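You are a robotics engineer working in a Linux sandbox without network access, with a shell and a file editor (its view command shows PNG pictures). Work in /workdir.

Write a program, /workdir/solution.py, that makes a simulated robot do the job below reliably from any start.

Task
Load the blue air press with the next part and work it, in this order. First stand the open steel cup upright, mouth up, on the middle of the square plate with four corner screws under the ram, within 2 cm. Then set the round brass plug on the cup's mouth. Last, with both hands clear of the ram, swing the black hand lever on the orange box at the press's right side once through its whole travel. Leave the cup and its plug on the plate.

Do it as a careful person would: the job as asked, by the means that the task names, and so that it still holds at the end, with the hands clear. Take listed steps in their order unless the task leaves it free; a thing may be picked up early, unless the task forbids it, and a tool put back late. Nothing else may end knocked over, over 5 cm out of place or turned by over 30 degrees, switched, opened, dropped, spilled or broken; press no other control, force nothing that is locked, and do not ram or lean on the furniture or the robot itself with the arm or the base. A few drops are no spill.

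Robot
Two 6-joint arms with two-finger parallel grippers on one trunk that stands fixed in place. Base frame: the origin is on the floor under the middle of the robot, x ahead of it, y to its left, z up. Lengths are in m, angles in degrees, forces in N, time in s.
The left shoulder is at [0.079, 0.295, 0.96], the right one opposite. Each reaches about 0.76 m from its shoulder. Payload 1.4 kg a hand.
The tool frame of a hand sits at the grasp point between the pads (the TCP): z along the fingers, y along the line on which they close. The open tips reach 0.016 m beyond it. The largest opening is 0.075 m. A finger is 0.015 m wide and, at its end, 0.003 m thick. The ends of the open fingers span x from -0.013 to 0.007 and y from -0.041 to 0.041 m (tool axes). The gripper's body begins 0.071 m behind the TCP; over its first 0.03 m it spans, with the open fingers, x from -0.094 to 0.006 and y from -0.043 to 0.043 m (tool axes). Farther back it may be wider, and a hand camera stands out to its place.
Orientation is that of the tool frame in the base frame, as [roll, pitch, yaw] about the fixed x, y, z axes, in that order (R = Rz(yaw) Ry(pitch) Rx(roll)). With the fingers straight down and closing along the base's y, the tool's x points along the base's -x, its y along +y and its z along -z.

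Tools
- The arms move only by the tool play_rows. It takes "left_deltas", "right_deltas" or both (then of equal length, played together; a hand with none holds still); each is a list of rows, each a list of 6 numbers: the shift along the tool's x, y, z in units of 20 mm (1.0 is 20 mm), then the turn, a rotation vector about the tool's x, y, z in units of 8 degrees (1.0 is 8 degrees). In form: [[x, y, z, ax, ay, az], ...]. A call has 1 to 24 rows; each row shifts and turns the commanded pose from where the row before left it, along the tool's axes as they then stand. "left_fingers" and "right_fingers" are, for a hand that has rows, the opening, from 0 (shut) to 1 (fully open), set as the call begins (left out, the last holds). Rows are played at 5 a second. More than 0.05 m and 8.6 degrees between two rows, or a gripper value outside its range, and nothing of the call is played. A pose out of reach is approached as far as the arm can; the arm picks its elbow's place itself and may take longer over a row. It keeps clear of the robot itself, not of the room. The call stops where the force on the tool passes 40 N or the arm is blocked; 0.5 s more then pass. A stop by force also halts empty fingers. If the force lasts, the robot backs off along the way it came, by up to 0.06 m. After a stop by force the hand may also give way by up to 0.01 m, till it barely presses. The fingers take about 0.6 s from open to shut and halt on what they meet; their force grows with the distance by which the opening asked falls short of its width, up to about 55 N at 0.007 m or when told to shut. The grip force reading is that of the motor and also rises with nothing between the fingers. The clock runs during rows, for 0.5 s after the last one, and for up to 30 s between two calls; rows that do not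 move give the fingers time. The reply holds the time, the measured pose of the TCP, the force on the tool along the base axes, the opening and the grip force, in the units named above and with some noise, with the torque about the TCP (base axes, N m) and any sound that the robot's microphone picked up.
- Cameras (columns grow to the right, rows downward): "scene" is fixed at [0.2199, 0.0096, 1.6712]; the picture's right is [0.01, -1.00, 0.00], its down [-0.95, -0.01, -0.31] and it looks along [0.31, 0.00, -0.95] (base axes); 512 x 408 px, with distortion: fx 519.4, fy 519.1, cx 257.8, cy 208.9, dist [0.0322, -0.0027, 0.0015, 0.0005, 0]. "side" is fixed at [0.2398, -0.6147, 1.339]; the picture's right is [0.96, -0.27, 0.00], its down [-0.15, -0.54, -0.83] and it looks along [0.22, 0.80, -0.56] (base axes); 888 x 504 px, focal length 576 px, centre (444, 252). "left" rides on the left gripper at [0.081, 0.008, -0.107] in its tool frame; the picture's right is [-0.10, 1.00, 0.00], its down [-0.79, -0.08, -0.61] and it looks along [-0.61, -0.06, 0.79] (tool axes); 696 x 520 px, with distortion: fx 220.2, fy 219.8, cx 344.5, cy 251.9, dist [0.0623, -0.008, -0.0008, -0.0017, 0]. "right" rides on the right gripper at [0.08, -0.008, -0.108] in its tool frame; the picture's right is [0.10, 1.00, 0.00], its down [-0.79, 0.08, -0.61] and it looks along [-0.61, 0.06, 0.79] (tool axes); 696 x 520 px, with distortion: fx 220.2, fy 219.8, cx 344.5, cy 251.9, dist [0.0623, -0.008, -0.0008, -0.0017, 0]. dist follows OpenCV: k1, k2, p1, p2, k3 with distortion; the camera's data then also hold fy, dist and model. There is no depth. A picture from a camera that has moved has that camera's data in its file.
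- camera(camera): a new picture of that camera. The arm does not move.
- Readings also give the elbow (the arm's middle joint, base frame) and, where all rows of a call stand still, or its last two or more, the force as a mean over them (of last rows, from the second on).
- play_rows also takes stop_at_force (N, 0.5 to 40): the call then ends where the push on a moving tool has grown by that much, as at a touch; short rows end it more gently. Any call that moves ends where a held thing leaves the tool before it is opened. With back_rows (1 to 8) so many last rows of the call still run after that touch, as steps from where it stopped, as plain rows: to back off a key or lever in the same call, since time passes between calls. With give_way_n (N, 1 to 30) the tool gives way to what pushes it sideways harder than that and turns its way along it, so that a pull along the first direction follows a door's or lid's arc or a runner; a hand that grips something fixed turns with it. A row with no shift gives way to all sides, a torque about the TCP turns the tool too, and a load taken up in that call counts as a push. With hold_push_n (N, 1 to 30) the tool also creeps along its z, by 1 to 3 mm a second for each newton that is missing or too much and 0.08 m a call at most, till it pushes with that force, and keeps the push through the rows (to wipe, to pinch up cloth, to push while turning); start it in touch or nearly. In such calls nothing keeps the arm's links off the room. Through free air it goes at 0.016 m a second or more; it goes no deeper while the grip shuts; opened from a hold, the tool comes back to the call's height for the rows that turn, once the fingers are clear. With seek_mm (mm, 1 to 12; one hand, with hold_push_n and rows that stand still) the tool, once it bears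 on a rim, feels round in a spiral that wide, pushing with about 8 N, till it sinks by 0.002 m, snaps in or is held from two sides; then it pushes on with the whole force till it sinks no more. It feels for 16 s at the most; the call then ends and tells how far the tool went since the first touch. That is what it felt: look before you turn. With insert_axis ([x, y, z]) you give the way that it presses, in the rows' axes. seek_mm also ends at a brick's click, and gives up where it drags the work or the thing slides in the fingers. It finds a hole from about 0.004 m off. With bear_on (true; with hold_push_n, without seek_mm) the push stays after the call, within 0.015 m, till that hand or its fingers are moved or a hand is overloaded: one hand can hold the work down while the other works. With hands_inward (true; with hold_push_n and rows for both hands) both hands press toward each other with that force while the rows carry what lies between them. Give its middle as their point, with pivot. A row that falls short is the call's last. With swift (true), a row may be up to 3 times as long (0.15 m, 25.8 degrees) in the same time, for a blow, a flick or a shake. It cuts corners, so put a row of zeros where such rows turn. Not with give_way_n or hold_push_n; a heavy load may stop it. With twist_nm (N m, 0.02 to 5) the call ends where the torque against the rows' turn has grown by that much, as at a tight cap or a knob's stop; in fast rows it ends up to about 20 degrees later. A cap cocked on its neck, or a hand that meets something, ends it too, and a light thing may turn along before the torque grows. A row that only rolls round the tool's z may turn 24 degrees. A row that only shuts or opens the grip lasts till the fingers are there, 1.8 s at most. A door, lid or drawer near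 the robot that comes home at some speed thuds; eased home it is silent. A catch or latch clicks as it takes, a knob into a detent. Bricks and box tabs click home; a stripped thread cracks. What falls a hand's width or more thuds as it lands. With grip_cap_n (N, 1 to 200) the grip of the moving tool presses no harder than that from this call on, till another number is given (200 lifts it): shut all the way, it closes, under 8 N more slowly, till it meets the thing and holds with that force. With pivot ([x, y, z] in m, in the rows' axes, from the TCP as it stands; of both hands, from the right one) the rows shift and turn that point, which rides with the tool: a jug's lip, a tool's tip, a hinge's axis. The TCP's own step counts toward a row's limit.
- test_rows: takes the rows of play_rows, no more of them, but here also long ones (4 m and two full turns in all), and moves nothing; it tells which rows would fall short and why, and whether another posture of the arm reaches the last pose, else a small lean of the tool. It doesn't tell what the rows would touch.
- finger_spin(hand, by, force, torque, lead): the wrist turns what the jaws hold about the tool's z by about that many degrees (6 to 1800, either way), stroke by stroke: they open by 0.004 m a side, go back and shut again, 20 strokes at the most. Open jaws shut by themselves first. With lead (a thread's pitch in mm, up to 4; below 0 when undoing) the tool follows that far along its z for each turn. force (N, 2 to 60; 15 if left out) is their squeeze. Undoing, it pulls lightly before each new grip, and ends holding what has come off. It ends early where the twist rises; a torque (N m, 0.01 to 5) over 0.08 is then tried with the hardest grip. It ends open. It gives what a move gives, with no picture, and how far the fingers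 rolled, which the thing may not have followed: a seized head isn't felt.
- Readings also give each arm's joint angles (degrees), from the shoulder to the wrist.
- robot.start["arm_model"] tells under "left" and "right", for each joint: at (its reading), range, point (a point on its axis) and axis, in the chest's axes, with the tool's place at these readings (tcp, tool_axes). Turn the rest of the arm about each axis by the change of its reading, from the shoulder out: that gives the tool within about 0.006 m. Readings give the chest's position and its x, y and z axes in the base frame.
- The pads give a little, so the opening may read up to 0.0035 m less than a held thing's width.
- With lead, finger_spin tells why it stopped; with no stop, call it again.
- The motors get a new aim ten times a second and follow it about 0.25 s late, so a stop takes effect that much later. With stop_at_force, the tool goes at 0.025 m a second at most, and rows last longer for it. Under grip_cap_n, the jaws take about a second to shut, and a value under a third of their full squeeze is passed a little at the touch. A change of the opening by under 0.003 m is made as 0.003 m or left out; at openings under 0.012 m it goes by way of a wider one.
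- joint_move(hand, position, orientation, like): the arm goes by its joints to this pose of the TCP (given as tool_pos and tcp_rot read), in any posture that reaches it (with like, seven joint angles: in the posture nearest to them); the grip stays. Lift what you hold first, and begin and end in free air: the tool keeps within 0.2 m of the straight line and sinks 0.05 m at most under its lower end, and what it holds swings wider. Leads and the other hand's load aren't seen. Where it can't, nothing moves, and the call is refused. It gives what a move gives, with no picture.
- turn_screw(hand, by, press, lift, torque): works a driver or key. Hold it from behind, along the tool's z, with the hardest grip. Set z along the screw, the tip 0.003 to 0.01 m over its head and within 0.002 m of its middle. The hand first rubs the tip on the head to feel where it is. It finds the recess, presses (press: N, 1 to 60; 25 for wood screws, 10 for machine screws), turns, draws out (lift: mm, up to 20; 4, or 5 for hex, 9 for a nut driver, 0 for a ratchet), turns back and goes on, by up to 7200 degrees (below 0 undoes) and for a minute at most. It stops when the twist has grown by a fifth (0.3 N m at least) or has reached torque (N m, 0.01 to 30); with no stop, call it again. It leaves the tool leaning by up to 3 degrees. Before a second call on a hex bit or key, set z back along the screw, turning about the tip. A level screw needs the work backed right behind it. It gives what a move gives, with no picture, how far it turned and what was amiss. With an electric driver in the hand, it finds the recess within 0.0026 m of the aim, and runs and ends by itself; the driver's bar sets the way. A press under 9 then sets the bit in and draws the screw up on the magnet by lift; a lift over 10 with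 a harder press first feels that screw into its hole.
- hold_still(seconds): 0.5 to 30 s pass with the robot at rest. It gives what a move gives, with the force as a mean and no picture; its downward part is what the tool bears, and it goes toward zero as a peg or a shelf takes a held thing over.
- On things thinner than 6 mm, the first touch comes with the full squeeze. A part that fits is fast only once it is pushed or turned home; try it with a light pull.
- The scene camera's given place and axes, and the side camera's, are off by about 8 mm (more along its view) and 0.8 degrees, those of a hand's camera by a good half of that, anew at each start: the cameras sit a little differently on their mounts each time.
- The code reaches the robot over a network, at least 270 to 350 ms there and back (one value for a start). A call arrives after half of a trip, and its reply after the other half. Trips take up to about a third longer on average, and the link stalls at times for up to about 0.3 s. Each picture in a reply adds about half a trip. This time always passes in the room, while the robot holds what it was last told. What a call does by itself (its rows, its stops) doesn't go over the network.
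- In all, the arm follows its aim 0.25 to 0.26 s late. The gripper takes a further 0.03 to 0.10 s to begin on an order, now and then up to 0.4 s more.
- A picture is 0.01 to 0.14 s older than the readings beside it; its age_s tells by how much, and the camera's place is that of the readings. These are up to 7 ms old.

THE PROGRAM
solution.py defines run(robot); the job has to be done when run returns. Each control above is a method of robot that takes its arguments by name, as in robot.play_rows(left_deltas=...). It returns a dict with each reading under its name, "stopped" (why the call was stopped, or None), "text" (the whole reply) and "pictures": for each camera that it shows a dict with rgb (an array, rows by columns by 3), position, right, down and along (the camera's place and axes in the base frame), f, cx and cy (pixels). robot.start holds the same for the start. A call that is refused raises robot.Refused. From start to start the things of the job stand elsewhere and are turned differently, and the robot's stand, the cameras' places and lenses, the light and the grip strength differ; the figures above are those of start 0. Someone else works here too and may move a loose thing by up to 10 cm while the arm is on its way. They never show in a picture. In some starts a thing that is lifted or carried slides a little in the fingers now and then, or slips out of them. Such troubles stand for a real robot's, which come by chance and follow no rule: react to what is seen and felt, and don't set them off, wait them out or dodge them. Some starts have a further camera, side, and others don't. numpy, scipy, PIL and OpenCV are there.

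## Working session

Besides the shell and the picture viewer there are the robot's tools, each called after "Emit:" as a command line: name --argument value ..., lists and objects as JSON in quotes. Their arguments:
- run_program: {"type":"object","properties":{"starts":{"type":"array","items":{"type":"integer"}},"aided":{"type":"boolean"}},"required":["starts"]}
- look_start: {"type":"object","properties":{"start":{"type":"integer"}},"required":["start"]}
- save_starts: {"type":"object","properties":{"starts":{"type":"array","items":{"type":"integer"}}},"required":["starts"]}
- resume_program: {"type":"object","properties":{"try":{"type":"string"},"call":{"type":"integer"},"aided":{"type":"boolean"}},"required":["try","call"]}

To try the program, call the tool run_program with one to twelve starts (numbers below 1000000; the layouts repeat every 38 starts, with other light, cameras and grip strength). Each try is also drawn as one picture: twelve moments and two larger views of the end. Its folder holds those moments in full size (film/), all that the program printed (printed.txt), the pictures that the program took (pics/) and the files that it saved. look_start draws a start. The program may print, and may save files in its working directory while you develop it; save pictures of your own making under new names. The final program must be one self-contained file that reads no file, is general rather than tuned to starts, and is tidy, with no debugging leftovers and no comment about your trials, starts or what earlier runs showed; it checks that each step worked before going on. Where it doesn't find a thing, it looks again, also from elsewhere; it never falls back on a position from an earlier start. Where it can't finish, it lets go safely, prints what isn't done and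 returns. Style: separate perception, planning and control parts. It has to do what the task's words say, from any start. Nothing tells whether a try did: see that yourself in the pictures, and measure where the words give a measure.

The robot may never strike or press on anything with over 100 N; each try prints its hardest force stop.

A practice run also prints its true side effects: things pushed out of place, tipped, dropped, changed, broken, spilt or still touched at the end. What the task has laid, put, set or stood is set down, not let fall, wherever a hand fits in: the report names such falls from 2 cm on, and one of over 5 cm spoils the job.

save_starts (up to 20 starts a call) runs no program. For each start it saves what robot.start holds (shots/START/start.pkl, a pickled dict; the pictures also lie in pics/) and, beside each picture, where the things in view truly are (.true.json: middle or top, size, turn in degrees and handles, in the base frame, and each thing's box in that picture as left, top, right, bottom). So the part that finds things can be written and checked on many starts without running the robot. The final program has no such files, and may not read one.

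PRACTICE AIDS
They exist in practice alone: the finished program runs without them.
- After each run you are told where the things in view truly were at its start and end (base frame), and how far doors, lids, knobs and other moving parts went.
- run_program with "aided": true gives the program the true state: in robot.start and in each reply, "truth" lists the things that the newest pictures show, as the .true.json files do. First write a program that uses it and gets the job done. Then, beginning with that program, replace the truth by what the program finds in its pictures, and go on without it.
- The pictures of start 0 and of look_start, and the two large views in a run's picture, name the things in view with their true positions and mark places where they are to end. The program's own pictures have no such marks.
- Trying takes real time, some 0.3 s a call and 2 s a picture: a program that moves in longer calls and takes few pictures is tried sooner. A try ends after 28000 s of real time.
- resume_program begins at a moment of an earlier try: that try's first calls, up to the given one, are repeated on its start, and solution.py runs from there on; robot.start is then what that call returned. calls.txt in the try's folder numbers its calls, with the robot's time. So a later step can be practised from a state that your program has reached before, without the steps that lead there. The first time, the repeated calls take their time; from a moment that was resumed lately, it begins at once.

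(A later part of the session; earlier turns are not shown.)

```bash
cd /workdir && sh mk.sh && wc -l final.py sol.py p*.py && cat mk.sh && cat p0_head.py p1_fit.py
```

```text
  1289 final.py
  1360 sol.py
   126 p0_head.py
   192 p1_fit.py
   112 p2_see.py
   191 p3_parts.py
   204 p4_plan.py
   130 p5_hand.py
   351 p6_job.py
    54 p9_dev.py
    42 pm.py
  4051 total
cat p0_head.py p1_fit.py p2_see.py p3_parts.py p4_plan.py p5_hand.py p6_job.py > body.py
cat body.py p9_dev.py > sol.py
grep -v '  # dev$' body.py > final.py
"""Loads the air press with the steel cup and the brass plug, then swings its hand lever.

Perception fits wire models of the gripper, the press and the parts to the edges in the pictures.
Planning chooses hand poses in the press's own frame, whose origin is on the floor under the middle of the
plate, with x into the press, y to its left and z up. Control drives the soft arms to those poses and
checks each step by sight and touch. Lengths are in metres, angles in degrees unless they are rotation vectors.
"""
import copy

import cv2
import numpy as np
from scipy.spatial.transform import Rotation

# ---------------------------------------------------------------------------------------------------------------
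# Shapes
# ---------------------------------------------------------------------------------------------------------------
UP = np.array([0.0, 0.0, 1.0])
TABLE_Z, PLATE_Z = 0.78, 0.795

# The press as boxes: x, y and z range, whether it is painted blue, whether its edges are fitted.
PRESS = {
    "ledge": ((-0.170, -0.081), (-0.210, 0.250), (0.758, TABLE_Z), True, True),
    "table": ((-0.081, 0.600), (-0.210, 0.240), (0.742, TABLE_Z), False, True),
    "plate": ((-0.085, 0.1095), (-0.1097, 0.1097), (TABLE_Z, PLATE_Z), False, True),
    "left column": ((0.141, 0.600), (0.206, 0.230), (TABLE_Z, 1.300), True, True),
    "right column": ((0.141, 0.600), (-0.199, -0.175), (TABLE_Z, 1.300), True, True),
    "valve box": ((-0.057, 0.039), (-0.260, -0.200), (0.634, 0.723), False, True),
    "cabinet": ((-0.130, 0.600), (-0.195, 0.220), (0.100, 0.755), True, False),
    "head": ((-0.110, 0.600), (-0.230, 0.270), (1.300, 1.420), True, False),
    "back wall": ((0.360, 0.600), (-0.175, 0.206), (TABLE_Z, 1.300), False, False),
}
BOXES = np.array([part[:3] for part in PRESS.values()])
PAINTED = np.array([part[3] for part in PRESS.values()] + [False])
PLATE = np.array(PRESS["plate"][:2])
SCREWS = [(i * 0.0703, j * 0.0952, 0.7968) for i in (-1, 1) for j in (-1, 1)]
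SCREW_RADIUS = 0.007

# How surfaces differ from their surroundings, as weights on the logarithms of red, green and blue.
PLAIN, BLUE, BRASS, BRIGHT = np.zeros(3), np.array([-1.0, 0, 1]), np.array([0.7, 0, -0.7]), np.full(3, 0.25)

# Half sections of the round things: radius and height of each corner in mm, and the face that begins there.
CUP_SECTION = [(0, 0, "wall"), (35, 0, "wall"), (35, 60, "rim"), (30.3, 63.8, "rim"), (26, 60, "bore"), (26, 8, "bore"),
               (0, 8, "wall")]
PLUG_SECTION = [(0, 0, "stub"), (22, 0, "stub"), (26.2, 2, "stub"), (26.2, 10, "stub"), (31.3, 10, "head"),
                (31.3, 22, "top"), (0, 22, "top")]
STACK_SECTION = [(0, 0, "wall"), (35, 0, "wall"), (35, 60, "rim"), (31.3, 64, "rim"), (31.3, 68, "head"), (31.3, 80, "top"),
                 (0, 80, "top")]
LEVER_SECTION = [(0, 15, "rod"), (5, 15, "rod"), (5, 92, "grip"), (10, 92, "grip"), (13, 95, "grip"), (13, 144, "grip"),
                 (8, 149, "cap"), (0, 149, "cap")]
FACES = {"wall": PLAIN, "rim": PLAIN, "bore": -BRIGHT, "stub": BRASS - 0.3 * BRIGHT, "head": BRASS, "top": 0.6 * BRASS,
         "rod": PLAIN, "grip": PLAIN, "cap": PLAIN}
SEAT_HEIGHT = 0.058  # of the plug's foot above the cup's, as it lies in the mouth before it is pressed

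LEVER_PIVOT = np.array([-0.010, -0.275, 0.690])
LEVER_LENGTH, LEVER_TRAVEL = 0.120, 25.0

# Edges of the open left gripper in its tool frame, in mm. The right one is its mirror image.
FULL_GAP = 0.075
FINGER_EDGES = (
    [[(6.5, -40.0, 14.0), (9.1, -42.7, -15.6), (8.9, -54.3, -42.1), (11.0, -59.5, -63.0)],
     [(11.1, -58.0, -63.7), (11.1, -39.6, -63.6), (-8.7, -39.4, -63.8)],
     [(8.4, -58.0, -63.8), (-34.8, -58.3, -63.6)],
     [(4.5, -37.3, 15.5), (-5.5, -36.3, 11.6), (-41.6, -37.1, -35.0)]],
    [[(6.5, 39.5, 14.5), (10.0, 42.5, -16.4), (9.2, 57.7, -51.2), (9.2, 57.9, -68.2)],
     [(11.4, 30.0, -70.4), (11.4, 55.3, -70.4)],
     [(7.1, 58.9, -70.2), (-30.9, 59.3, -69.9)],
     [(3.2, 36.7, 16.8), (-11.5, 36.9, 10.1), (-35.0, 37.1, -27.5)]])
FINGER_TIP = np.array([0.007, 0, 0.016])  # the corner that is lowest when the fingers lean forward, in m
BODY_EDGES = [
    [(11.0, -20.3, -81.0), (11.0, 21.3, -81.0)],
    [(4.6, -33.7, -73.3), (5.1, -33.4, -80.8)], [(4.5, -32.5, -81.0), (4.5, -24.4, -81.0)],
    [(3.9, 40.6, -73.9), (3.8, 40.0, -81.0)], [(4.4, 24.3, -81.0), (4.3, 39.0, -80.9)],
    [(-21.5, -22.0, -86.0), (-14.8, -15.7, -86.0), (-10.5, -6.9, -86.0), (-9.7, 3.2, -86.0),
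     (-13.0, 13.3, -86.0), (-19.8, 21.2, -85.9), (-28.2, 25.7, -85.9)]]
BODY_BULK = [[(x, y, z) for x in (11, -60) for y in (-36, 42) for z in (-64, -86)],
             [(x, y, z) for x in (-12, -40) for y in (-26, 32) for z in (-86, -150)]]
# Bars across the hand that bound its body, its camera and the camera's bracket: x, half the length and z, in mm.
HAND_BARS = [(12, 60, -66), (-40, 60, -66), (-95, 45, -70), (-95, 45, -130), (35, 25, -100), (62, 32, -112), (80, 32, -100),
             (101, 32, -90), (116, 32, -110)]


def unit(v):
    return v / (np.linalg.norm(v, axis=-1, keepdims=True) + 1e-12)


def turn(rotation_vector):
    return Rotation.from_rotvec(rotation_vector).as_matrix()


def pitched(degrees):
    return turn([0, np.radians(degrees), 0])


def rotation_vector(matrix):
    return Rotation.from_matrix(matrix).as_rotvec()


class Pose:
    """A frame: its origin, and its axes as the columns of R."""

    def __init__(self, position=(0, 0, 0), R=np.eye(3)):
        self.position, self.R = np.array(position, float), R

    def __matmul__(self, other):
        return Pose(self.carry(other.position), self.R @ other.R)

    def carry(self, points):
        return points @ self.R.T + self.position

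    def inverse(self):
        return Pose(-self.position @ self.R, self.R.T)

    def shifted(self, shift):
        return Pose(self.position + shift, self.R)

    def toward(self, other, part):
        swing = rotation_vector(other.R @ self.R.T)
        return Pose(self.position + part * (other.position - self.position), turn(part * swing) @ self.R)

    def distance(self, other):
        """The length and the angle between the two."""
        return np.linalg.norm(other.position - self.position), np.degrees(np.linalg.norm(rotation_vector(other.R @ self.R.T)))

    def lean(self):
        """The angle between its z axis and the vertical."""
        return np.degrees(np.arccos(np.clip(self.R[2, 2], -1, 1)))


# ---------------------------------------------------------------------------------------------------------------
# Perception: pictures and edge fitting
# ---------------------------------------------------------------------------------------------------------------
class View:
    """A picture with its lens and the camera's pose (axes: right, down, along) in some frame."""

    def __init__(self, picture):
        self.rgb = np.asarray(picture["rgb"], np.float32)
        self.log = np.log(cv2.GaussianBlur(self.rgb, (0, 0), 0.7) + 12)
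        self.hidden = np.zeros(self.rgb.shape[:2], np.uint8)
        self.focal = np.array([picture["f"], picture.get("fy", picture["f"])])
        self.centre = np.array([picture["cx"], picture["cy"]])
        self.distortion = np.array(picture.get("dist", np.zeros(5)), float)
        axes = Rotation.from_matrix([picture["right"], picture["down"], picture["along"]]).as_matrix().T
        self.camera = Pose(picture["position"], axes)

    def at(self, camera):
        view = copy.copy(self)
        view.camera = camera
        return view

    def in_frame(self, frame):
        return self.at(frame.inverse() @ self.camera)

    def nudged(self, step, pivot):
        """With the camera shifted by step[:3] and turned by step[3:], both in the frame pivot."""
        camera = pivot @ Pose(step[:3], turn(step[3:])) @ pivot.inverse() @ self.camera
        return self.at(Pose(camera.position, turn(rotation_vector(camera.R))))

    def local(self, points):
        return (points - self.camera.position) @ self.camera.R

    def pixels(self, local):
        flat = local[..., :2] / np.maximum(local[..., 2:], 1e-4)
        x, y = np.clip(flat[..., 0], -3, 3), np.clip(flat[..., 1], -3, 3)
        k1, k2, p1, p2, k3 = self.distortion
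        r2 = np.minimum(x * x + y * y, 5.0)
        radial = 1 + r2 * (k1 + r2 * (k2 + r2 * k3))
        skew = np.stack([2 * p1 * x * y + p2 * (r2 + 2 * x * x), 2 * p2 * x * y + p1 * (r2 + 2 * y * y)], -1)
        return (flat * radial[..., None] + skew) * self.focal + self.centre

    def project(self, points):
        return self.pixels(self.local(points))

    def normals(self, points, tangents):
        along = unit(self.project(points + 1e-4 * tangents) - self.project(points))
        return np.stack([-along[..., 1], along[..., 0]], -1)

    def across(self, points, tangents):
        """The shifts that move these edge points by about a pixel along their normals."""
        rays = points - self.camera.position
        return unit(np.cross(rays, tangents)) * np.linalg.norm(rays, axis=1, keepdims=True) / self.focal[0]

    def shows(self, uv):
        """Whether these pixels are in the picture and not covered."""
        size = np.array(self.hidden.shape[::-1])
        at = np.clip(uv, 0, size - 1).astype(int)
        return ((uv > 3) & (uv < size - 4)).all(-1) & (self.hidden[at[..., 1], at[..., 0]] == 0)

    def covered_by(self, bodies, margin=2):
        """The same view, with the convex hulls of these point sets marked as covered."""
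        view = copy.copy(self)
        view.hidden = self.hidden.copy()
        for points in bodies:
            points = points[self.local(points)[:, 2] > 0.01]
            if len(points) > 2:
                hull = cv2.convexHull(np.clip(self.project(points), -2000, 3000).round().astype(np.int32))
                cv2.fillConvexPoly(view.hidden, hull, 1)
                cv2.polylines(view.hidden, [hull], True, 1, 2 * margin + 1)
        return view


class Outline:
    """Points on a model's edges. tints tells how the colour changes along each point's normal (zero: any way)."""

    def __init__(self, points, tangents, tints=None):
        self.points, self.tangents = points, tangents
        self.tints = np.zeros((len(points), 3)) if tints is None else tints

    @staticmethod
    def along(polylines, step):
        starts, spans = (np.concatenate(parts) for parts in zip(*[(line[:-1], np.diff(line, axis=0)) for line in polylines]))
        counts = np.maximum(1, np.round(np.linalg.norm(spans, axis=1) / step)).astype(int)
        tangents = np.repeat(spans / counts[:, None], counts, axis=0)
        places = np.arange(counts.sum()) - np.repeat(np.cumsum(counts) - counts, counts) + 0.5
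        return Outline(np.repeat(starts, counts, axis=0) + places[:, None] * tangents, tangents)

    def pick(self, keep):
        return Outline(self.points[keep], self.tangents[keep], self.tints[keep])

    def seen_in(self, view, spacing):
        """The points that the view shows, about spacing pixels apart (the tangents give their old spacing)."""
        uv = view.project(self.points)
        lengths = np.linalg.norm(view.project(self.points + self.tangents) - uv, axis=1)
        shown = view.shows(uv) & (view.local(self.points)[:, 2] > 0.03)
        marks = np.floor(np.cumsum(np.minimum(lengths, spacing) * shown) / spacing)
        return Outline(self.points, unit(self.tangents), self.tints).pick(np.diff(marks, prepend=0) > 0)


def sample(image, uv):
    """The image's values at these (fractional) pixels."""
    flat = np.clip(uv.reshape(-1, 2), -10, 5000).astype(np.float32)
    count = len(flat)
    flat = np.concatenate([flat, np.zeros((1024 - count % 1024, 2), np.float32)]).reshape(-1, 1024, 2)
    values = cv2.remap(image, flat, None, cv2.INTER_LINEAR, borderMode=cv2.BORDER_REPLICATE)
    return values.reshape((-1,) + image.shape[2:])[:count].reshape(uv.shape[:-1] + image.shape[2:])


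def contrast(view, uv, normals, tints, reach):
    """How much of an edge lies within reach pixels of uv: 0 to 1, below 0 where its colours are the wrong way round."""
    step = sample(view.log, uv + reach * normals) - sample(view.log, uv - reach * normals)
    tinted = np.clip((step * tints).sum(-1) / 0.35, -0.5, 1)
    plain = 0.5 * np.minimum(np.abs(step).mean(-1) / 0.3, 1)
    return np.where(tints.any(-1), tinted, plain) * view.shows(uv)


def match(view, outline, reach):
    """The nearest strong edge across each point of the outline: its pixel, its normal and a weight."""
    uv = view.project(outline.points)
    normals = view.normals(outline.points, outline.tangents)
    along = normals[:, ::-1] * [1, -1]
    offsets = np.arange(-reach - 2, reach + 2.01, 0.5)
    grid = uv[:, None] + offsets[None, :, None] * normals[:, None]
    profile = np.mean([sample(view.rgb, grid + k * along[:, None]) for k in (-1.5, -0.5, 0.5, 1.5)], axis=0)
    slope = (profile[:, 6:-2] + profile[:, 5:-3] - profile[:, 3:-5] - profile[:, 2:-6]) / 2
    strength = np.linalg.norm(slope, axis=2) / (profile.mean(axis=(1, 2))[:, None] + 25)
    tinge = (np.log(profile + 12) * outline.tints[:, None]).sum(2)
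    gate = np.where(outline.tints.any(1)[:, None], np.clip((tinge[:, 8:] - tinge[:, :-8]) / 0.15, 0, 1), 1)
    offsets = offsets[4:-4]
    peak = np.zeros(strength.shape, bool)
    peak[:, 1:-1] = (strength[:, 1:-1] >= strength[:, :-2]) & (strength[:, 1:-1] > strength[:, 2:])
    merit = peak * gate * np.sqrt(strength) * np.exp(-0.5 * (offsets / reach) ** 2)
    best, rows = np.clip(merit.argmax(1), 1, len(offsets) - 2), np.arange(len(uv))
    before, here, after = (strength[rows, best + k] for k in (-1, 0, 1))
    shift = offsets[best] + 0.5 * np.clip(0.5 * (before - after) / (before - 2 * here + after - 1e-9), -1, 1)
    weight = np.clip((here * gate[rows, best] - 0.05) / 0.15, 0, 1) * peak[rows, best]
    return uv + shift[:, None] * normals, normals, weight


def stepped_pixels(view, pivot, points, steps):
    """The points' pixels in the view nudged by each of these steps."""
    moved = (pivot.inverse().carry(points) - steps[:, None, :3]) @ turn(steps[:, 3:])
    return view.pixels((view.camera.inverse() @ pivot).carry(moved))


def search_step(view, outline_of, pivot, spread, reaches, seed, tries=500):
    """Coarse fit of the camera's pose: rounds of random steps, each drawn around the best of the round before."""
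    random = np.random.default_rng(seed)
    mean, scatter = np.zeros(6), np.eye(6)
    for reach in reaches:
        current = view.nudged(mean * spread, pivot)
        outline = outline_of(current)
        if len(outline.points) < 10:
            break
        normals = current.normals(outline.points, outline.tangents)
        draws = random.multivariate_normal(mean, scatter, tries)
        uv = stepped_pixels(view, pivot, outline.points, draws * spread)
        scores = contrast(view, uv, normals, outline.tints, reach).mean(1) - 0.002 * (draws ** 2).sum(1)
        best = draws[np.argsort(-scores)[:tries // 25]]
        mean, scatter = best[:len(best) // 3].mean(0), 0.3 * scatter + np.cov(best.T)
    return mean * spread


def refine_step(view, outline_of, pivot, prior, reaches, step):
    """Fine fit of the camera's pose from step on, by robust least squares, held near view's by the deviations prior.

    Gives the nudged view and the share of the outline that lies on edges."""
    stiffness, share = 4 / np.square(prior), 0.0
    for reach in reaches:
        current = view.nudged(step, pivot)
        outline = outline_of(current)
        if len(outline.points) < 10:
            return current, 0.0
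        places, normals, weight = match(current, outline, reach)
        for _ in range(4):
            probes = step + 1e-5 * np.eye(7, 6, -1)
            misses = ((stepped_pixels(view, pivot, outline.points, probes) - places) * normals).sum(2)
            miss, slopes = misses[0], (misses[1:] - misses[0]) / 1e-5
            pulls = slopes * weight / (1 + (miss / max(0.7 * reach, 1.0)) ** 2) ** 2
            step = step - np.linalg.solve(pulls @ slopes.T + np.diag(stiffness), pulls @ miss + stiffness * step)
        share = float(np.mean(weight * np.exp(-0.5 * miss ** 2)))
    return view.nudged(step, pivot), share


NO_FIT = (None, 0.0)


def best_fit(fits):
    """Of fits, each a result and the share of its outline that lies on edges, the one with the greatest share."""
    return max(fits, key=lambda fit: fit[1])
```

```bash
cd /workdir && cat p2_see.py
```

```text
# ---------------------------------------------------------------------------------------------------------------
# Perception: the gripper and the press
# ---------------------------------------------------------------------------------------------------------------
def gripper_parts(side, gap):
    """The edges of the two fingers and of the body, and the body's bulk, in the tool frame."""
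    scale = np.array([1, 1 if side == "left" else -1, 1]) / 1000
    travel = np.array([0, 1000 * (FULL_GAP - gap) / 2, 0])
    fingers = [[(np.array(line) + way * travel) * scale for line in lines] for way, lines in zip((1, -1), FINGER_EDGES)]
    return fingers, [np.array(line) * scale for line in BODY_EDGES], [np.array(body) * scale for body in BODY_BULK]


def fit_mount(view, side, gap):
    """Where the hand's camera truly sits, from the gripper in its picture (view is in the tool frame)."""
    fingers, body, _ = gripper_parts(side, gap)
    edges = Outline.along(fingers[0] + fingers[1] + body, 0.001)

    def outline_of(current):
        return edges.seen_in(current, 5)

    spread, prior = np.array([4, 4, 4, 3, 3, 4]) / 1000, np.array([6, 6, 16, 10, 10, 10]) / 1000
    fits = []
    for start in np.outer(np.arange(-0.021, 0.025, 0.007), np.eye(6)[2]):
        step = start + search_step(view.nudged(start, view.camera), outline_of, view.camera, spread, (6, 4, 3, 2), 0)
        fits.append(refine_step(view, outline_of, view.camera, prior, (4, 2, 2), step))
    return best_fit(fits)


def without_gripper(view, side, gap):
    """The view (in the tool frame) with the gripper marked as covering what lies behind it."""
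    fingers, _, bulk = gripper_parts(side, gap)
    return view.covered_by([np.concatenate(lines) for lines in fingers] + bulk, margin=1)


def ring(radius, count):
    angles = np.linspace(0, 2 * np.pi, count + 1)
    return radius * np.stack([np.cos(angles), np.sin(angles), 0 * angles], 1)


def press_edges():
    lines = [np.array(screw) + ring(SCREW_RADIUS, 12) for screw in SCREWS]
    for *ranges, _, fitted in PRESS.values():
        corners = np.stack(np.meshgrid(*ranges, indexing="ij"), -1)
        if fitted:
            lines += [line for axis in range(3) for line in np.moveaxis(corners, axis, 2).reshape(4, 2, 3)]
    edges = Outline.along(lines, 0.003)
    return edges.pick((edges.points[:, 0] < 0.3) & (edges.points[:, 2] < 1.15))


PRESS_EDGES = press_edges()


def cast(origin, targets):
    """The press's box that each ray from origin through a target meets first (-1: none), and where (1: the target)."""
    rays = targets - origin
    rays = np.where(np.abs(rays) < 1e-9, 1e-9, rays)
    t = (BOXES - origin[:, None]) / rays[:, None, :, None]
    near, far = t.min(3).max(2), t.max(3).min(2)
    near = np.where((near < far) & (near > 0), near, np.inf)
    return np.where(np.isfinite(near.min(1)), near.argmin(1), -1), near.min(1)


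def clear_of_press(eye, points, slack):
    """Whether these points can be seen from eye, if they may lie slack deep in the press."""
    return cast(eye, points)[1] > 1 - slack / np.linalg.norm(points - eye, axis=1)


def press_outline(view, spacing=5):
    """The press's edges that this view shows, tinted toward the side on which the blue paint lies."""
    eye = view.camera.position
    outline = PRESS_EDGES.seen_in(view, spacing)
    outline = outline.pick(clear_of_press(eye, outline.points, 0.001))
    across = view.across(outline.points, outline.tangents)
    ahead, behind = (PAINTED[cast(eye, outline.points + way * across)[0]] for way in (1, -1))
    return Outline(outline.points, outline.tangents, np.outer(ahead * 1.0 - behind, BLUE))


def fit_press(view, shift, swing, rounds):
    """The camera's true pose in the press's frame, where view's is off by about shift (m) and swing (degrees)."""
    spread = np.array([shift] * 3 + [np.radians(swing)] * 3)
    reaches = np.geomspace(np.clip(view.focal[0] * (spread[3] + shift / 0.4), 4, 14), 2, 6)
    steps = [search_step(view, lambda v: press_outline(v, 9), view.camera, spread, reaches, seed) for seed in range(rounds)]
    return best_fit(refine_step(view, press_outline, view.camera, 2 * spread, (6, 4, 3, 2, 2), step)
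                    for step in [np.zeros(6)] + steps)


def level_grid(xs, ys):
    return np.stack(np.meshgrid(xs, ys, 0), -1).reshape(-1, 3)


def locate_press(view):
    """The press's frame in the base frame from a fixed camera, and the share of its edges found."""
    shifts = level_grid(np.arange(-0.05, 0.051, 0.01), np.arange(-0.05, 0.051, 0.01))
    found = []
    for yaw in np.radians(np.arange(-20, 21, 4)):
        for centre in level_grid(np.arange(0.5, 0.71, 0.1), np.arange(-0.15, 0.26, 0.1)):
            frame = Pose(centre, turn(yaw * UP))
            seen = view.in_frame(frame)
            outline = press_outline(seen, 8)
            outline = outline.pick(outline.tints.any(1))
            normals = seen.normals(outline.points, outline.tangents)
            scores = contrast(seen, seen.project(outline.points + shifts[:, None]), normals, outline.tints, 5)
            scores = scores.sum(1) / (len(normals) + 20)
            found.append((frame @ Pose(shifts[scores.argmax()]), scores.max()))
    found.sort(key=lambda entry: -entry[1])
    seen, share = best_fit(fit_press(view.in_frame(frame), 0.008, 1.0, 1) for frame, _ in found[:4])
    tipped = view.camera @ seen.camera.inverse()
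    yaw = np.arctan2(tipped.R[1, 0] - tipped.R[0, 1], tipped.R[0, 0] + tipped.R[1, 1])
    ray = tipped.carry(PLATE_Z * UP) - view.camera.position
    middle = view.camera.position + ray * (PLATE_Z - view.camera.position[2]) / ray[2]
    return Pose(middle * [1, 1, 0], turn(yaw * UP)), share
```

```bash
cd /workdir && cat p3_parts.py
```

```text
# ---------------------------------------------------------------------------------------------------------------
# Perception: the cup, the plug and the lever
# ---------------------------------------------------------------------------------------------------------------
class Solid:
    """A round thing. Its frame has the origin in the middle of its foot and z along its axis."""

    CELL = 0.00025

    def __init__(self, name, section):
        self.name = name
        self.corners = np.array([corner[:2] for corner in section]) / 1000
        self.radius, self.height = self.corners.max(0)
        self.foot = self.corners[self.corners[:, 1] < self.corners[0, 1] + 0.003, 0].max() - 0.001
        self.faces = np.zeros((int(self.height / self.CELL) + 3, int(self.radius / self.CELL) + 3), np.uint8)
        self.tints = np.array([PLAIN] + list(FACES.values()))
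        cells = (np.stack(np.indices(self.faces.shape)[::-1], -1) - [0, 1] + 0.5) * self.CELL
        starts, spans = self.corners[:-1], np.diff(self.corners, axis=0)
        offsets = cells[:, :, None] - starts
        offsets -= np.clip((offsets * spans).sum(-1) / (spans ** 2).sum(-1), 0, 1)[..., None] * spans
        nearest = np.linalg.norm(offsets, axis=-1).argmin(-1)
        cv2.fillPoly(self.faces, [np.round((self.corners / self.CELL + [-0.5, 0.5]) * 16).astype(np.int32)], 1, shift=4)
        self.faces *= np.array([1 + list(FACES).index(corner[2]) for corner in section], np.uint8)[nearest]
        self.rings = [ring(r, 48) + z * UP for r, z in self.corners if r > 0]
        self.walls = [(a[0], a[1], b[1]) for a, b in zip(self.corners, self.corners[1:]) if a[0] == b[0] and a[1] < b[1]]
        self.hull = np.concatenate(self.rings)

    def cast(self, eye, targets):
        """The face that each ray from eye through a target meets first (0: none), and how far behind the target."""
        depths = np.arange(-0.1, 0.1, 0.0007)
        path = targets[:, None] + depths[:, None] * unit(targets - eye)[:, None]
        rows = np.clip(path[..., 2] / self.CELL + 1, 0, self.faces.shape[0] - 1).astype(int)
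        columns = np.minimum(np.hypot(path[..., 0], path[..., 1]) / self.CELL, self.faces.shape[1] - 1).astype(int)
        met = self.faces[rows, columns]
        first = (met > 0).argmax(1)
        return met[np.arange(len(met)), first], np.where(met.any(1), depths[first], np.inf)

    def outline(self, view, spacing=3):
        """The edges between its faces and round its picture, for a view in its own frame."""
        eye = view.camera.position
        lines = list(self.rings)
        for radius, low, high in self.walls:
            grazing = np.arccos(min(1.0, radius / (np.hypot(*eye[:2]) + 1e-9)))
            for angle in np.arctan2(eye[1], eye[0]) + np.array([-grazing, grazing]):
                lines.append(np.array([(radius * np.cos(angle), radius * np.sin(angle), z) for z in (low, high)]))
        edges = Outline.along(lines, 0.001).seen_in(view, spacing)
        across = 0.0005 * unit(view.across(edges.points, edges.tangents))
        (ahead, far), (behind, near) = (self.cast(eye, edges.points + way * across) for way in (1, -1))
        shown = (ahead != behind) & (np.maximum(far, near) > -0.002) & (np.minimum(far, near) > -0.02)
        return Outline(edges.points, edges.tangents, self.tints[ahead] - self.tints[behind]).pick(shown)


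CUP, PLUG, LEVER = Solid("cup", CUP_SECTION), Solid("plug", PLUG_SECTION), Solid("lever", LEVER_SECTION)
STACK = Solid("cup", STACK_SECTION)  # the cup with the plug on it
LEAST_SHARE = {"cup": 0.35, "plug": 0.3, "lever": 0.3}
UPRIGHT = 6  # a resting thing that seems to lean by less than this stands upright


def part_outline(solid, pose, view, spacing=3):
    """The solid's outline (view is in its frame) without what the press hides when it has this pose."""
    outline = solid.outline(view, spacing)
    return outline.pick(clear_of_press(pose.carry(view.camera.position), pose.carry(outline.points), 0.012))


def fit_part(view, solid, pose, shift, swing, rounds=2):
    """The solid's pose near this one, which is off by about shift (m) along and swing (degrees) about its axes."""
    own, pivot = view.in_frame(pose), Pose(solid.height * UP / 2)
    spread = np.r_[shift, np.radians(swing), 1e-4]

    def outline_of(current):
        return part_outline(solid, view.camera @ current.camera.inverse(), current)

    steps = [search_step(own, outline_of, pivot, spread, (3, 2, 1.5), seed, tries=400) for seed in range(rounds)]
    seen, share = best_fit(refine_step(own, outline_of, pivot, 2 * spread, (3, 2, 2), step) for step in [np.zeros(6)] + steps)
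    return view.camera @ seen.camera.inverse(), share


def fit_resting(view, solid, pose):
    if pose.lean() < UPRIGHT:
        return fit_part(view, solid, Pose(pose.position), (0.004, 0.004, 0.0015), (0.5, 0.5))
    return fit_part(view, solid, pose, (0.003, 0.003, 0.002), (4, 4))


def plate_distance(points):
    return np.linalg.norm(points[..., :2] - np.clip(points[..., :2], PLATE[:, 0], PLATE[:, 1]), axis=-1)


def resting_poses(solid):
    """How the solid can rest on the press's ledge, table and plate: poses, each with the shifts that it may have."""
    steps = np.arange(-0.024, 0.025, 0.003)
    shifts = level_grid(steps, steps)
    for centre in level_grid(np.arange(-0.15, 0.16, 0.05), np.arange(-0.175, 0.23, 0.05)):
        distances = plate_distance(centre + shifts)
        yield Pose(centre + TABLE_Z * UP), shifts[distances > solid.foot - 0.004]
        yield Pose(centre + PLATE_Z * UP), shifts[distances < 0.002]
    for quarter, edge in enumerate((PLATE[0, 1], PLATE[1, 1], -PLATE[0, 0], -PLATE[1, 0])):
        side = Pose(TABLE_Z * UP, turn(quarter * np.pi / 2 * UP))
        for lean in (14, 20, 26, 33):
            run = (PLATE_Z - TABLE_Z) / np.tan(np.radians(lean))
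            for along in np.arange(-0.1, 0.11, 0.05) if run < 2 * solid.foot else ():
                leaning = side @ Pose((edge + run, along, 0), pitched(lean)) @ Pose((-solid.foot, 0, 0))
                yield leaning, level_grid((-0.003, 0, 0.003), steps) @ side.R.T


def search_table(view, solid, near):
    """The best fit of the solid at rest, close to the pose near if there is one."""
    found = []
    for pose, shifts in resting_poses(solid):
        if near:
            shifts = shifts[np.linalg.norm(pose.position + shifts - near.position, axis=1) < 0.015]
        if len(shifts):
            own = view.in_frame(pose)
            outline = part_outline(solid, pose, own, 4)
            uv = own.project(outline.points + (shifts @ pose.R)[:, None])
            scores = contrast(own, uv, own.normals(outline.points, outline.tangents), outline.tints, 1.5).sum(1)
            found.append((pose.shifted(shifts[scores.argmax()]), scores.max() / (len(outline.points) + 10)))
    starts = [pose for pose, _ in sorted(found, key=lambda entry: -entry[1])]
    return best_fit(fit_resting(view, solid, pose) for pose in ([near] + starts[:1] if near else starts[:4]))


def is_brass(view, plug):
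    """Whether the plug's top or its near side shows as brass, with the plate's grey as the measure of the light."""
    def hue(points, percentile):
        uv = view.project(points)
        hues = sample(view.log, uv)[view.shows(uv)] @ BRASS
        return np.percentile(hues, percentile) if len(hues) > 10 else np.nan

    top = np.concatenate([ring(part * PLUG.radius, 16) for part in (0.3, 0.6, 0.8)]) + PLUG.height * UP
    side = ring(PLUG.radius, 72) + 0.75 * PLUG.height * UP
    side = side[unit(side * [1, 1, 0]) @ unit(plug.inverse().carry(view.camera.position) * [1, 1, 0]) > 0.6]
    grey = hue(level_grid(np.linspace(*PLATE[0], 12), np.linspace(*PLATE[1], 12)) + PLATE_Z * UP, 50)
    trace("hue", np.round([hue(plug.carry(face), 40) - grey for face in (top, side)], 2).tolist())  # dev
    return any(hue(plug.carry(face), 40) > grey + 0.16 for face in (top, side))


def confirmed(view, solid, fit):
    """The fit if the picture bears it out, else NO_FIT."""
    trace("part", "", view, solid, *fit)  # dev
    return fit if fit[1] > LEAST_SHARE[solid.name] and (solid is not PLUG or is_brass(view, fit[0])) else NO_FIT


def find_resting(view, solid, near=None):
    """The solid's pose at rest, close to the pose near or, without one, anywhere. None if it is not seen."""
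    return confirmed(view, solid, search_table(view, solid, near))[0]


def fit_plug_on(view, cup):
    """The fit of the plug lying on this cup's mouth, level or cocked."""
    starts = [Pose(cup.position + SEAT_HEIGHT * UP, turn(np.radians(lean))) for lean in
              ((0, 0, 0), (10, 0, 0), (-10, 0, 0), (0, 10, 0), (0, -10, 0))]
    return confirmed(view, PLUG, best_fit(fit_part(view, PLUG, start, (0.003, 0.003, 0.003), (4, 4), 1) for start in starts))


def find_cup(view):
    """The cup's pose, bare or with the plug on it. None if it is not seen."""
    fit = search_table(view, CUP, None)
    if fit[1] < 0.75:
        fit = best_fit([fit, search_table(view, STACK, None)])
    return confirmed(view, CUP, fit)[0]


def find_plug(view, cup):
    """The plug's pose, on this cup or anywhere else. None if it is not seen."""
    plug, share = fit_plug_on(view, cup)
    return plug if share > 0.42 else find_resting(view.covered_by([cup.carry(CUP.hull)]), PLUG)


def find_held(view, solid, pose):
    """The pose of the solid between the fingers, where it may have slid and swung. None if it is not seen."""
    pose, share = fit_part(view, solid, pose, (0.003, 0.0007, 0.005), (1.0, 4.0), 3)
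    trace("part", "held", view, solid, pose, share)  # dev
    return pose if share > LEAST_SHARE[solid.name] else None


def lever_pose(angle):
    """The lever's frame; the angle is below level."""
    return Pose(LEVER_PIVOT, pitched(-90 - angle))


def lever_angle(handle):
    """The angle at which the lever's handle is at this point."""
    return np.degrees(np.arctan2(LEVER_PIVOT[2] - handle[2], LEVER_PIVOT[0] - handle[0]))


def find_lever(view):
    """The lever's angle, or None."""
    fits = [fit_part(view, LEVER, lever_pose(angle), (0.002, 0.002, 0.001), (0.5, 1.0))
            for angle in np.linspace(-LEVER_TRAVEL, LEVER_TRAVEL, 11)]
    lever, _ = confirmed(view, LEVER, best_fit(fits))
    return lever and lever_angle(lever.carry(LEVER_LENGTH * UP))
```

```bash
cd /workdir && cat p4_plan.py p5_hand.py
```

```text
# ---------------------------------------------------------------------------------------------------------------
# Planning
# ---------------------------------------------------------------------------------------------------------------
GOAL = np.array([0.0, 0.0, PLATE_Z])
WEIGHT = {"cup": 9.3, "plug": 4.5}
CLEARANCE = 0.025
CARRY_HEIGHT = PLATE_Z + CLEARANCE
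EASY_STRETCH, FULL_STRETCH = 0.95, 0.98

# Places of the left hand from which it looks over the press. The first is also where it waits, clear of the ram.
VANTAGES = [(-0.23, 0.18, 1.03), (-0.17, 0.0, 1.03), (-0.10, 0.26, 1.02)]
# Places where the plug can be put aside.
SPARE_PLACES = [(0.0, 0.175, TABLE_Z), (-0.125, 0.17, TABLE_Z), (-0.128, 0.03, TABLE_Z)]
# Stages on the way to a grip: how far back and up from it.
STAGES = {"cup": [(0.07, 0.09), (0.045, 0.04), (0.025, 0.012), (0, 0)], "plug": [(0.03, 0.085), (0.008, 0.032), (0, 0)],
          "lever": [(0.06, 0.15), (0.02, 0.07)]}
# The way by which the plug comes in over the cup: outward, to the left and up from its end. It is wider than the play
# that the joints' friction leaves, and ends with no sideways strain in the arm.
WAY_IN = np.array([(-0.010, 0.016, 0.022), (0, -0.006, 0.015), (0, 0, 0)])
SPRING_BACK = 0.002  # how far outward the hand moves as it gives up the plug's weight
# Ways to hold a part, the firmest first: what lies on its axis (0: the TCP, 1: the finger tips) and how far the tips
# are above its foot.
HOLDS = {"cup": [(0, 0.027), (0, 0.035), (0.3, 0.042), (0.8, 0.042)],
         "plug": [(0.7, 0.0055), (0.8, 0.009), (0.9, 0.0125), (1, 0.0163)]}
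# How near the hand has to be to its grip: outward, sideways and up.
GRIP_TOLERANCE = {"cup": (0.003, 0.001, 0.004), "plug": (0.002, 0.0015, 0.002)}


def pointing(tilt):
    """The tool's axes with the fingers leaning forward from straight down by tilt."""
    return pitched(180 - tilt)


def holding(tilt, back, tips):
    """The tool's pose in a part's frame for one of the HOLDS."""
    lead, _, drop = pointing(tilt) @ FINGER_TIP
    return Pose((-back * lead, 0, tips - drop), pointing(tilt))


def level_distance(a, b):
    return np.linalg.norm((a - b)[..., :2], axis=-1)


def at_height(point, z):
    return np.array([point[0], point[1], z])


def backed_off(pose, back, up):
    """The tool's pose drawn back level from where the fingers point, and raised."""
    return pose.shifted(up * UP - back * unit(np.cross(pose.R[:, 1], UP)))


class ArmModel:
    """What an arm can reach and how it gives under a load, from the robot's model of it (base frame)."""

    STIFFNESS = (80.0, 80.0, 10.5)  # shoulder, elbow and wrist, N m per radian

    def __init__(self, start, side):
        model = start["arm_model"][side]
        chest = Pose(start["chest position"], np.array(start["chest axes"]).T)
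        self.hub, shoulder, _, elbow, wrist = chest.carry(np.array(model["point"][:5]))
        self.hub[2] = shoulder[2]
        self.offset, self.upper, self.fore = np.linalg.norm([shoulder - self.hub, elbow - shoulder, wrist - elbow], axis=1)
        self.wrist = (chest @ Pose(model["tcp"], np.array(model["tool_axes"]).T)).inverse().carry(wrist)

    def stretch(self, tool):
        """The distance from the shoulder to the wrist, as a share of the greatest."""
        wrist = tool.carry(self.wrist)
        return np.hypot(level_distance(wrist, self.hub) - self.offset, wrist[2] - self.hub[2]) / (self.upper + self.fore)

    def joints(self, tool):
        """Where the shoulder, the elbow and the wrist are, and the axis about which all three lift the hand."""
        wrist = tool.carry(self.wrist)
        out = unit((wrist - self.hub) * [1, 1, 0])
        shoulder, axis = self.hub + self.offset * out, np.cross(out, UP)
        span = np.linalg.norm(wrist - shoulder)
        rise = np.arccos(min(1.0, (self.upper ** 2 + span ** 2 - self.fore ** 2) / (2 * self.upper * span)))
        return (shoulder, shoulder + self.upper * turn(rise * axis) @ unit(wrist - shoulder), wrist), axis

    def command_for(self, tool, load):
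        """The pose to command so that the tool rests at this one with load (N) hanging from it."""
        joints, axis = self.joints(tool)
        command = tool
        for joint, stiffness in reversed(list(zip(joints, self.STIFFNESS))):
            torque = load * np.cross(tool.position - joint, UP) @ axis
            command = Pose(joint, turn(torque / stiffness * axis)) @ Pose(-joint) @ command
        return command


def hand_points(gap):
    """Points on the fingers, open and at this gap, on the gripper's body and on its camera, in the tool frame."""
    lines = [line for opening in (FULL_GAP, gap) for finger in gripper_parts("left", opening)[0] for line in finger]
    lines += [np.array([(x, -y, z), (x, y, z)]) / 1000 for x, y, z in HAND_BARS]
    return Outline.along(lines, 0.003).points


def touches(points, hulls, margin):
    """Whether any point is in the press or in one of the round things with these hulls, or within margin beside them."""
    low, high = BOXES[..., 0] - [margin, margin, 0], BOXES[..., 1] + [margin, margin, 0.001]
    if ((points[:, None] > low) & (points[:, None] < high)).all(2).any():
        return True
    for hull in hulls:
        middle = hull.mean(0)
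        beside = level_distance(points, middle) < level_distance(hull, middle).max() + margin
        if (beside & (points[:, 2] < hull[:, 2].max() - 0.001)).any():
            return True
    return False


class Grip:
    """A way to take a round part: the level direction in which the fingers point, and the tool's pose on the part."""

    def __init__(self, heading, tool):
        self.heading, self.tool = heading, tool

    def at(self, part):
        axis = part.R[:, 2] if part.lean() > UPRIGHT else UP
        left = unit(np.cross(axis, self.heading))
        return Pose(part.position, np.stack([np.cross(left, axis), left, axis], 1)) @ self.tool


def grounded(part):
    """The part's pose at the height of the table or the plate, if it is seen to stand on one of them."""
    floors = [z for z in (TABLE_Z, PLATE_Z) if part.lean() < UPRIGHT and abs(part.position[2] - z) < 0.0075]
    return Pose(at_height(part.position, floors[0])) if floors else part


def plan_grip(hand, solid, part, place, hulls):
    """The firmest and easiest grip that can take the part, stand it upright at place and touch nothing else, or None."""
    choices, part = [], grounded(part)
    for rank, hold in enumerate(HOLDS[solid.name]):
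        for tilt in range(25, 70, 2):
            tool = holding(tilt, *hold)
            placing = hand.facing(place) @ tool
            stretch_there = hand.stretch(placing.shifted(CLEARANCE * UP))
            reached = hand.stretch(hand.facing(place) @ Pose(R=pitched(-UPRIGHT)) @ tool) < FULL_STRETCH
            for swing in (0, -15, 15, -30, 30, -45, 45) if reached else ():
                grip = Grip(turn(np.radians(swing) * UP) @ hand.facing(part.position).R[:, 0], tool)
                stretch = hand.stretch(grip.at(part).shifted(CLEARANCE * UP))
                strain = max(0, stretch - EASY_STRETCH, stretch_there - EASY_STRETCH)
                if stretch < FULL_STRETCH:
                    cost = 1.5 * rank + abs(tilt - 35) / 12 + max(0, tilt - 55) / 2 + (swing / 20) ** 2 + 200 * strain
                    choices.append((cost, grip, placing))
    points = hand_points(2 * solid.radius)
    for _, grip, placing in sorted(choices, key=lambda choice: choice[0]):
        poses = [backed_off(grip.at(part), *stage) for stage in STAGES[solid.name][::-1]] + [placing]
        if not any(touches(pose.carry(points), hulls, 0.003) for pose in poses):
            return grip
    return None


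def lever_grip(angle):
    return Pose(lever_pose(angle).carry(LEVER_LENGTH * UP), pointing(30))


def carrying(hand, held, place):
    """The tool's pose that has the held thing's foot at place, as upright as the arm's reach allows."""
    poses = [hand.facing(place) @ Pose(R=pitched(-lean)) @ held.inverse() for lean in range(16)]
    return next((pose for pose in poses if hand.stretch(pose) < FULL_STRETCH), poses[-1])


def over_mouth(hand, cup):
    """The upright frame from which the plug's foot is lowered into this cup."""
    return hand.facing(cup.position) @ Pose((-SPRING_BACK, 0, CUP.height + 0.003))


def route(solid, start, end, hulls):
    """Places for the solid's foot from start to above end: low over the press, and higher from where a thing is near."""
    line, height, places = np.linspace(start, end, 25), max(CARRY_HEIGHT, start[2]), []
    for hull in hulls:
        near = level_distance(line[:, None], hull).min(1) < solid.radius + CLEARANCE
        above = hull[:, 2].max() + 0.8 * CLEARANCE
        if near.any() and above > height:
            places += [at_height(line[near.argmax()], z) for z in (height, above)]
            height = above
    return places + [at_height(end, height)]


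def inspecting(hand, cup):
    """The tool's pose for a close look at the plug on this cup."""
    above = hand.facing(cup.position + 0.13 * UP) @ Pose(R=pointing(42))
    poses = [backed_off(above, back, 0) for back in np.arange(0.045, 0.15, 0.01)]
    return next((pose for pose in poses if hand.stretch(pose) < EASY_STRETCH), poses[-1])


def spare_place(cups):
    """The first of the spare places that is well away from these poses of the cup."""
    places = np.array(SPARE_PLACES)
    return places[np.minimum(np.min([level_distance(places, cup.position) for cup in cups], 0), 0.12).argmax()]


def is_centred(cup):
    return level_distance(cup.position, GOAL) < 0.014 and cup.lean() < UPRIGHT


def is_on(plug, cup):
    return level_distance(plug.position, cup.position) < CUP.radius and plug.position[2] > cup.position[2] + CUP.height / 2


def is_seated(plug, cup):
    """Whether the plug's stub is in the mouth. There it may rock till its head meets the rim; the ram levels it."""
    return plug.lean() < 14 and level_distance(plug.carry(PLUG.height / 2 * UP), cup.position) < 0.0045


# ---------------------------------------------------------------------------------------------------------------
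# Control: one hand
# ---------------------------------------------------------------------------------------------------------------
class Setback(Exception):
    """A step has not worked; the hand lets go and the job goes on from a fresh look."""


class Hand:
    """An arm with its gripper and camera. Its poses are true ones in the press's frame.

    The readings are off by a shift and a twist, which each picture of the press measures anew."""

    def __init__(self, robot, side):
        self.robot, self.side = robot, side
        self.arm = ArmModel(robot.start, side)
        self.press, self.shift, self.twist, self.placed = Pose(), np.zeros(3), np.eye(3), False
        self.take(robot.start)
        self.aim, self.load = self.read.R, 0.0
        view = View(robot.start["pictures"][side]).in_frame(self.read)
        self.nominal = view.camera
        self.mounted, self.mount_share = fit_mount(view, side, self.gap)

    def take(self, reply):
        angles = reply[self.side + "_tcp_rot"]
        self.read = Pose(reply[self.side + "_tool_pos"], Rotation.from_euler("xyz", angles, degrees=True).as_matrix())
        self.gap = reply[self.side + "_finger_gap"]

    @property
    def pose(self):
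        read = self.press.inverse() @ self.read
        return Pose(read.position + self.shift, self.twist @ read.R)

    def reading_at(self, pose):
        return self.press @ Pose(pose.position - self.shift, self.twist.T @ pose.R)

    def stretch(self, pose):
        return self.arm.stretch(self.reading_at(pose))

    def holds(self, solid, short=0.006):
        """Whether the fingers are as far apart as the solid is wide, or up to short less."""
        return -short < self.gap - 2 * solid.radius < 0.003

    def facing(self, point):
        """The upright frame at this point whose x axis leads away from the arm's hub."""
        out = point - self.press.inverse().carry(self.arm.hub)
        return Pose(point, turn(np.arctan2(out[1], out[0]) * UP))

    def look(self, bodies=()):
        """A picture of the hand's camera in the press's frame. bodies are point sets that may hide the press."""
        view = View(self.robot.camera(camera=self.side)["pictures"][self.side])
        self.read = view.camera @ self.nominal.inverse()
        if not self.placed and self.gap > FULL_GAP - 0.002:
            self.mounted, self.mount_share = best_fit([(self.mounted, self.mount_share),
                                                       fit_mount(view.at(self.nominal), self.side, self.gap)])
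        mount = self.mounted.camera
        view = without_gripper(view.at(mount), self.side, self.gap).at(self.pose @ mount)
        narrow, wide = [(0.004, 1.0, 1), (0.010, 3.0, 5)] if self.placed else [(0.018, 4.0, 10), (0.025, 5.0, 20)]
        fit = fit_press(view.covered_by(bodies), *narrow)
        if fit[1] < 0.55:
            farther = fit_press(view.covered_by(bodies), *wide)
            fit = farther if farther[1] > fit[1] + 0.07 else fit
        self.press_share = fit[1]  # dev
        if fit[1] > 0.35:
            true, read = fit[0].camera @ mount.inverse(), self.press.inverse() @ self.read
            self.shift, self.twist, self.placed = true.position - read.position, true.R @ read.R.T, True
        trace("look", self, view.at(self.pose @ mount))  # dev
        return view.at(self.pose @ mount)

    def play(self, rows, opening=None, **options):
        """Plays rows of shifts (m) and turns (rad) in the tool's axes. A stop is a Setback."""
        units = np.repeat([0.02, np.radians(8)], 3)
        if opening is not None:
            options[self.side + "_fingers"] = float(opening / FULL_GAP)
        for first in range(0, len(rows), 24):
            batch = np.array(rows[first:first + 24])
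            try:
                reply = self.robot.play_rows(**{self.side + "_deltas": (batch / units).tolist()}, **options)
            except self.robot.Refused as refusal:
                raise Setback(f"a move of the {self.side} arm was refused: {refusal}")
            self.take(reply)
            trace("play", self, reply)  # dev
            if reply["stopped"]:
                self.aim, self.load = self.read.R, 0.0
                raise Setback(f"the {self.side} arm was {reply['stopped'].split(';')[0]}")
            if batch.any() and "out of reach" in reply["text"]:
                self.aim = self.arm.command_for(self.read, self.load).R
                raise Setback(f"the {self.side} arm could not reach its aim")
            for row in batch:
                self.aim = self.aim @ turn(row[3:])

    def follow(self, legs, step=0.03, rest=2, **options):
        """Goes along legs, each a pose and the load (N) that the hand is to bear there, easing in and out of each."""
        rows, aim, here, load = [], self.aim, self.read, self.load
        command = self.arm.command_for(here, load)
        for pose, new_load in legs:
            there = self.reading_at(pose)
            length, angle = command.distance(self.arm.command_for(there, new_load))
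            count = int(np.ceil(np.pi / 2 * max(length / step, angle / 7, 1e-3)))
            for part in (1 - np.cos(np.pi * np.arange(1, count + 1) / count)) / 2:
                goal = self.arm.command_for(here.toward(there, part), load + part * (new_load - load))
                swing = rotation_vector(goal.R @ command.R.T)
                rows.append(np.r_[(goal.position - command.position) @ aim, swing @ aim])
                command, aim = goal, turn(swing) @ aim
            here, load = there, new_load
        self.load = load
        self.play(rows + [np.zeros(6)] * rest, **options)

    def move(self, *poses, **options):
        self.follow([(pose, self.load) for pose in poses], **options)

    def miss(self, pose):
        """How far the hand has yet to go to this pose: outward, to the left and up."""
        return (pose.position - self.pose.position) @ self.facing(pose.position).R

    def settle(self, pose, within, **options):
        """Moves to the pose, then works against the joints' friction till it is within these distances of it.

        The joints stick and slip, most of all up and down, so those corrections are eased and small turns left out."""
        for attempt in range(5):
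            miss = self.miss(pose)
            if attempt and (np.abs(miss) < within).all():
                break
            shift = self.facing(pose.position).R @ (miss * [1, 1, 0.6 if attempt else 1])
            axes = pose.R if self.pose.distance(pose)[1] > 2 else self.pose.R
            self.move(Pose(self.pose.position + shift, axes), **options)

    def set_fingers(self, opening):
        self.play([np.zeros(6)] * 5, opening)
```

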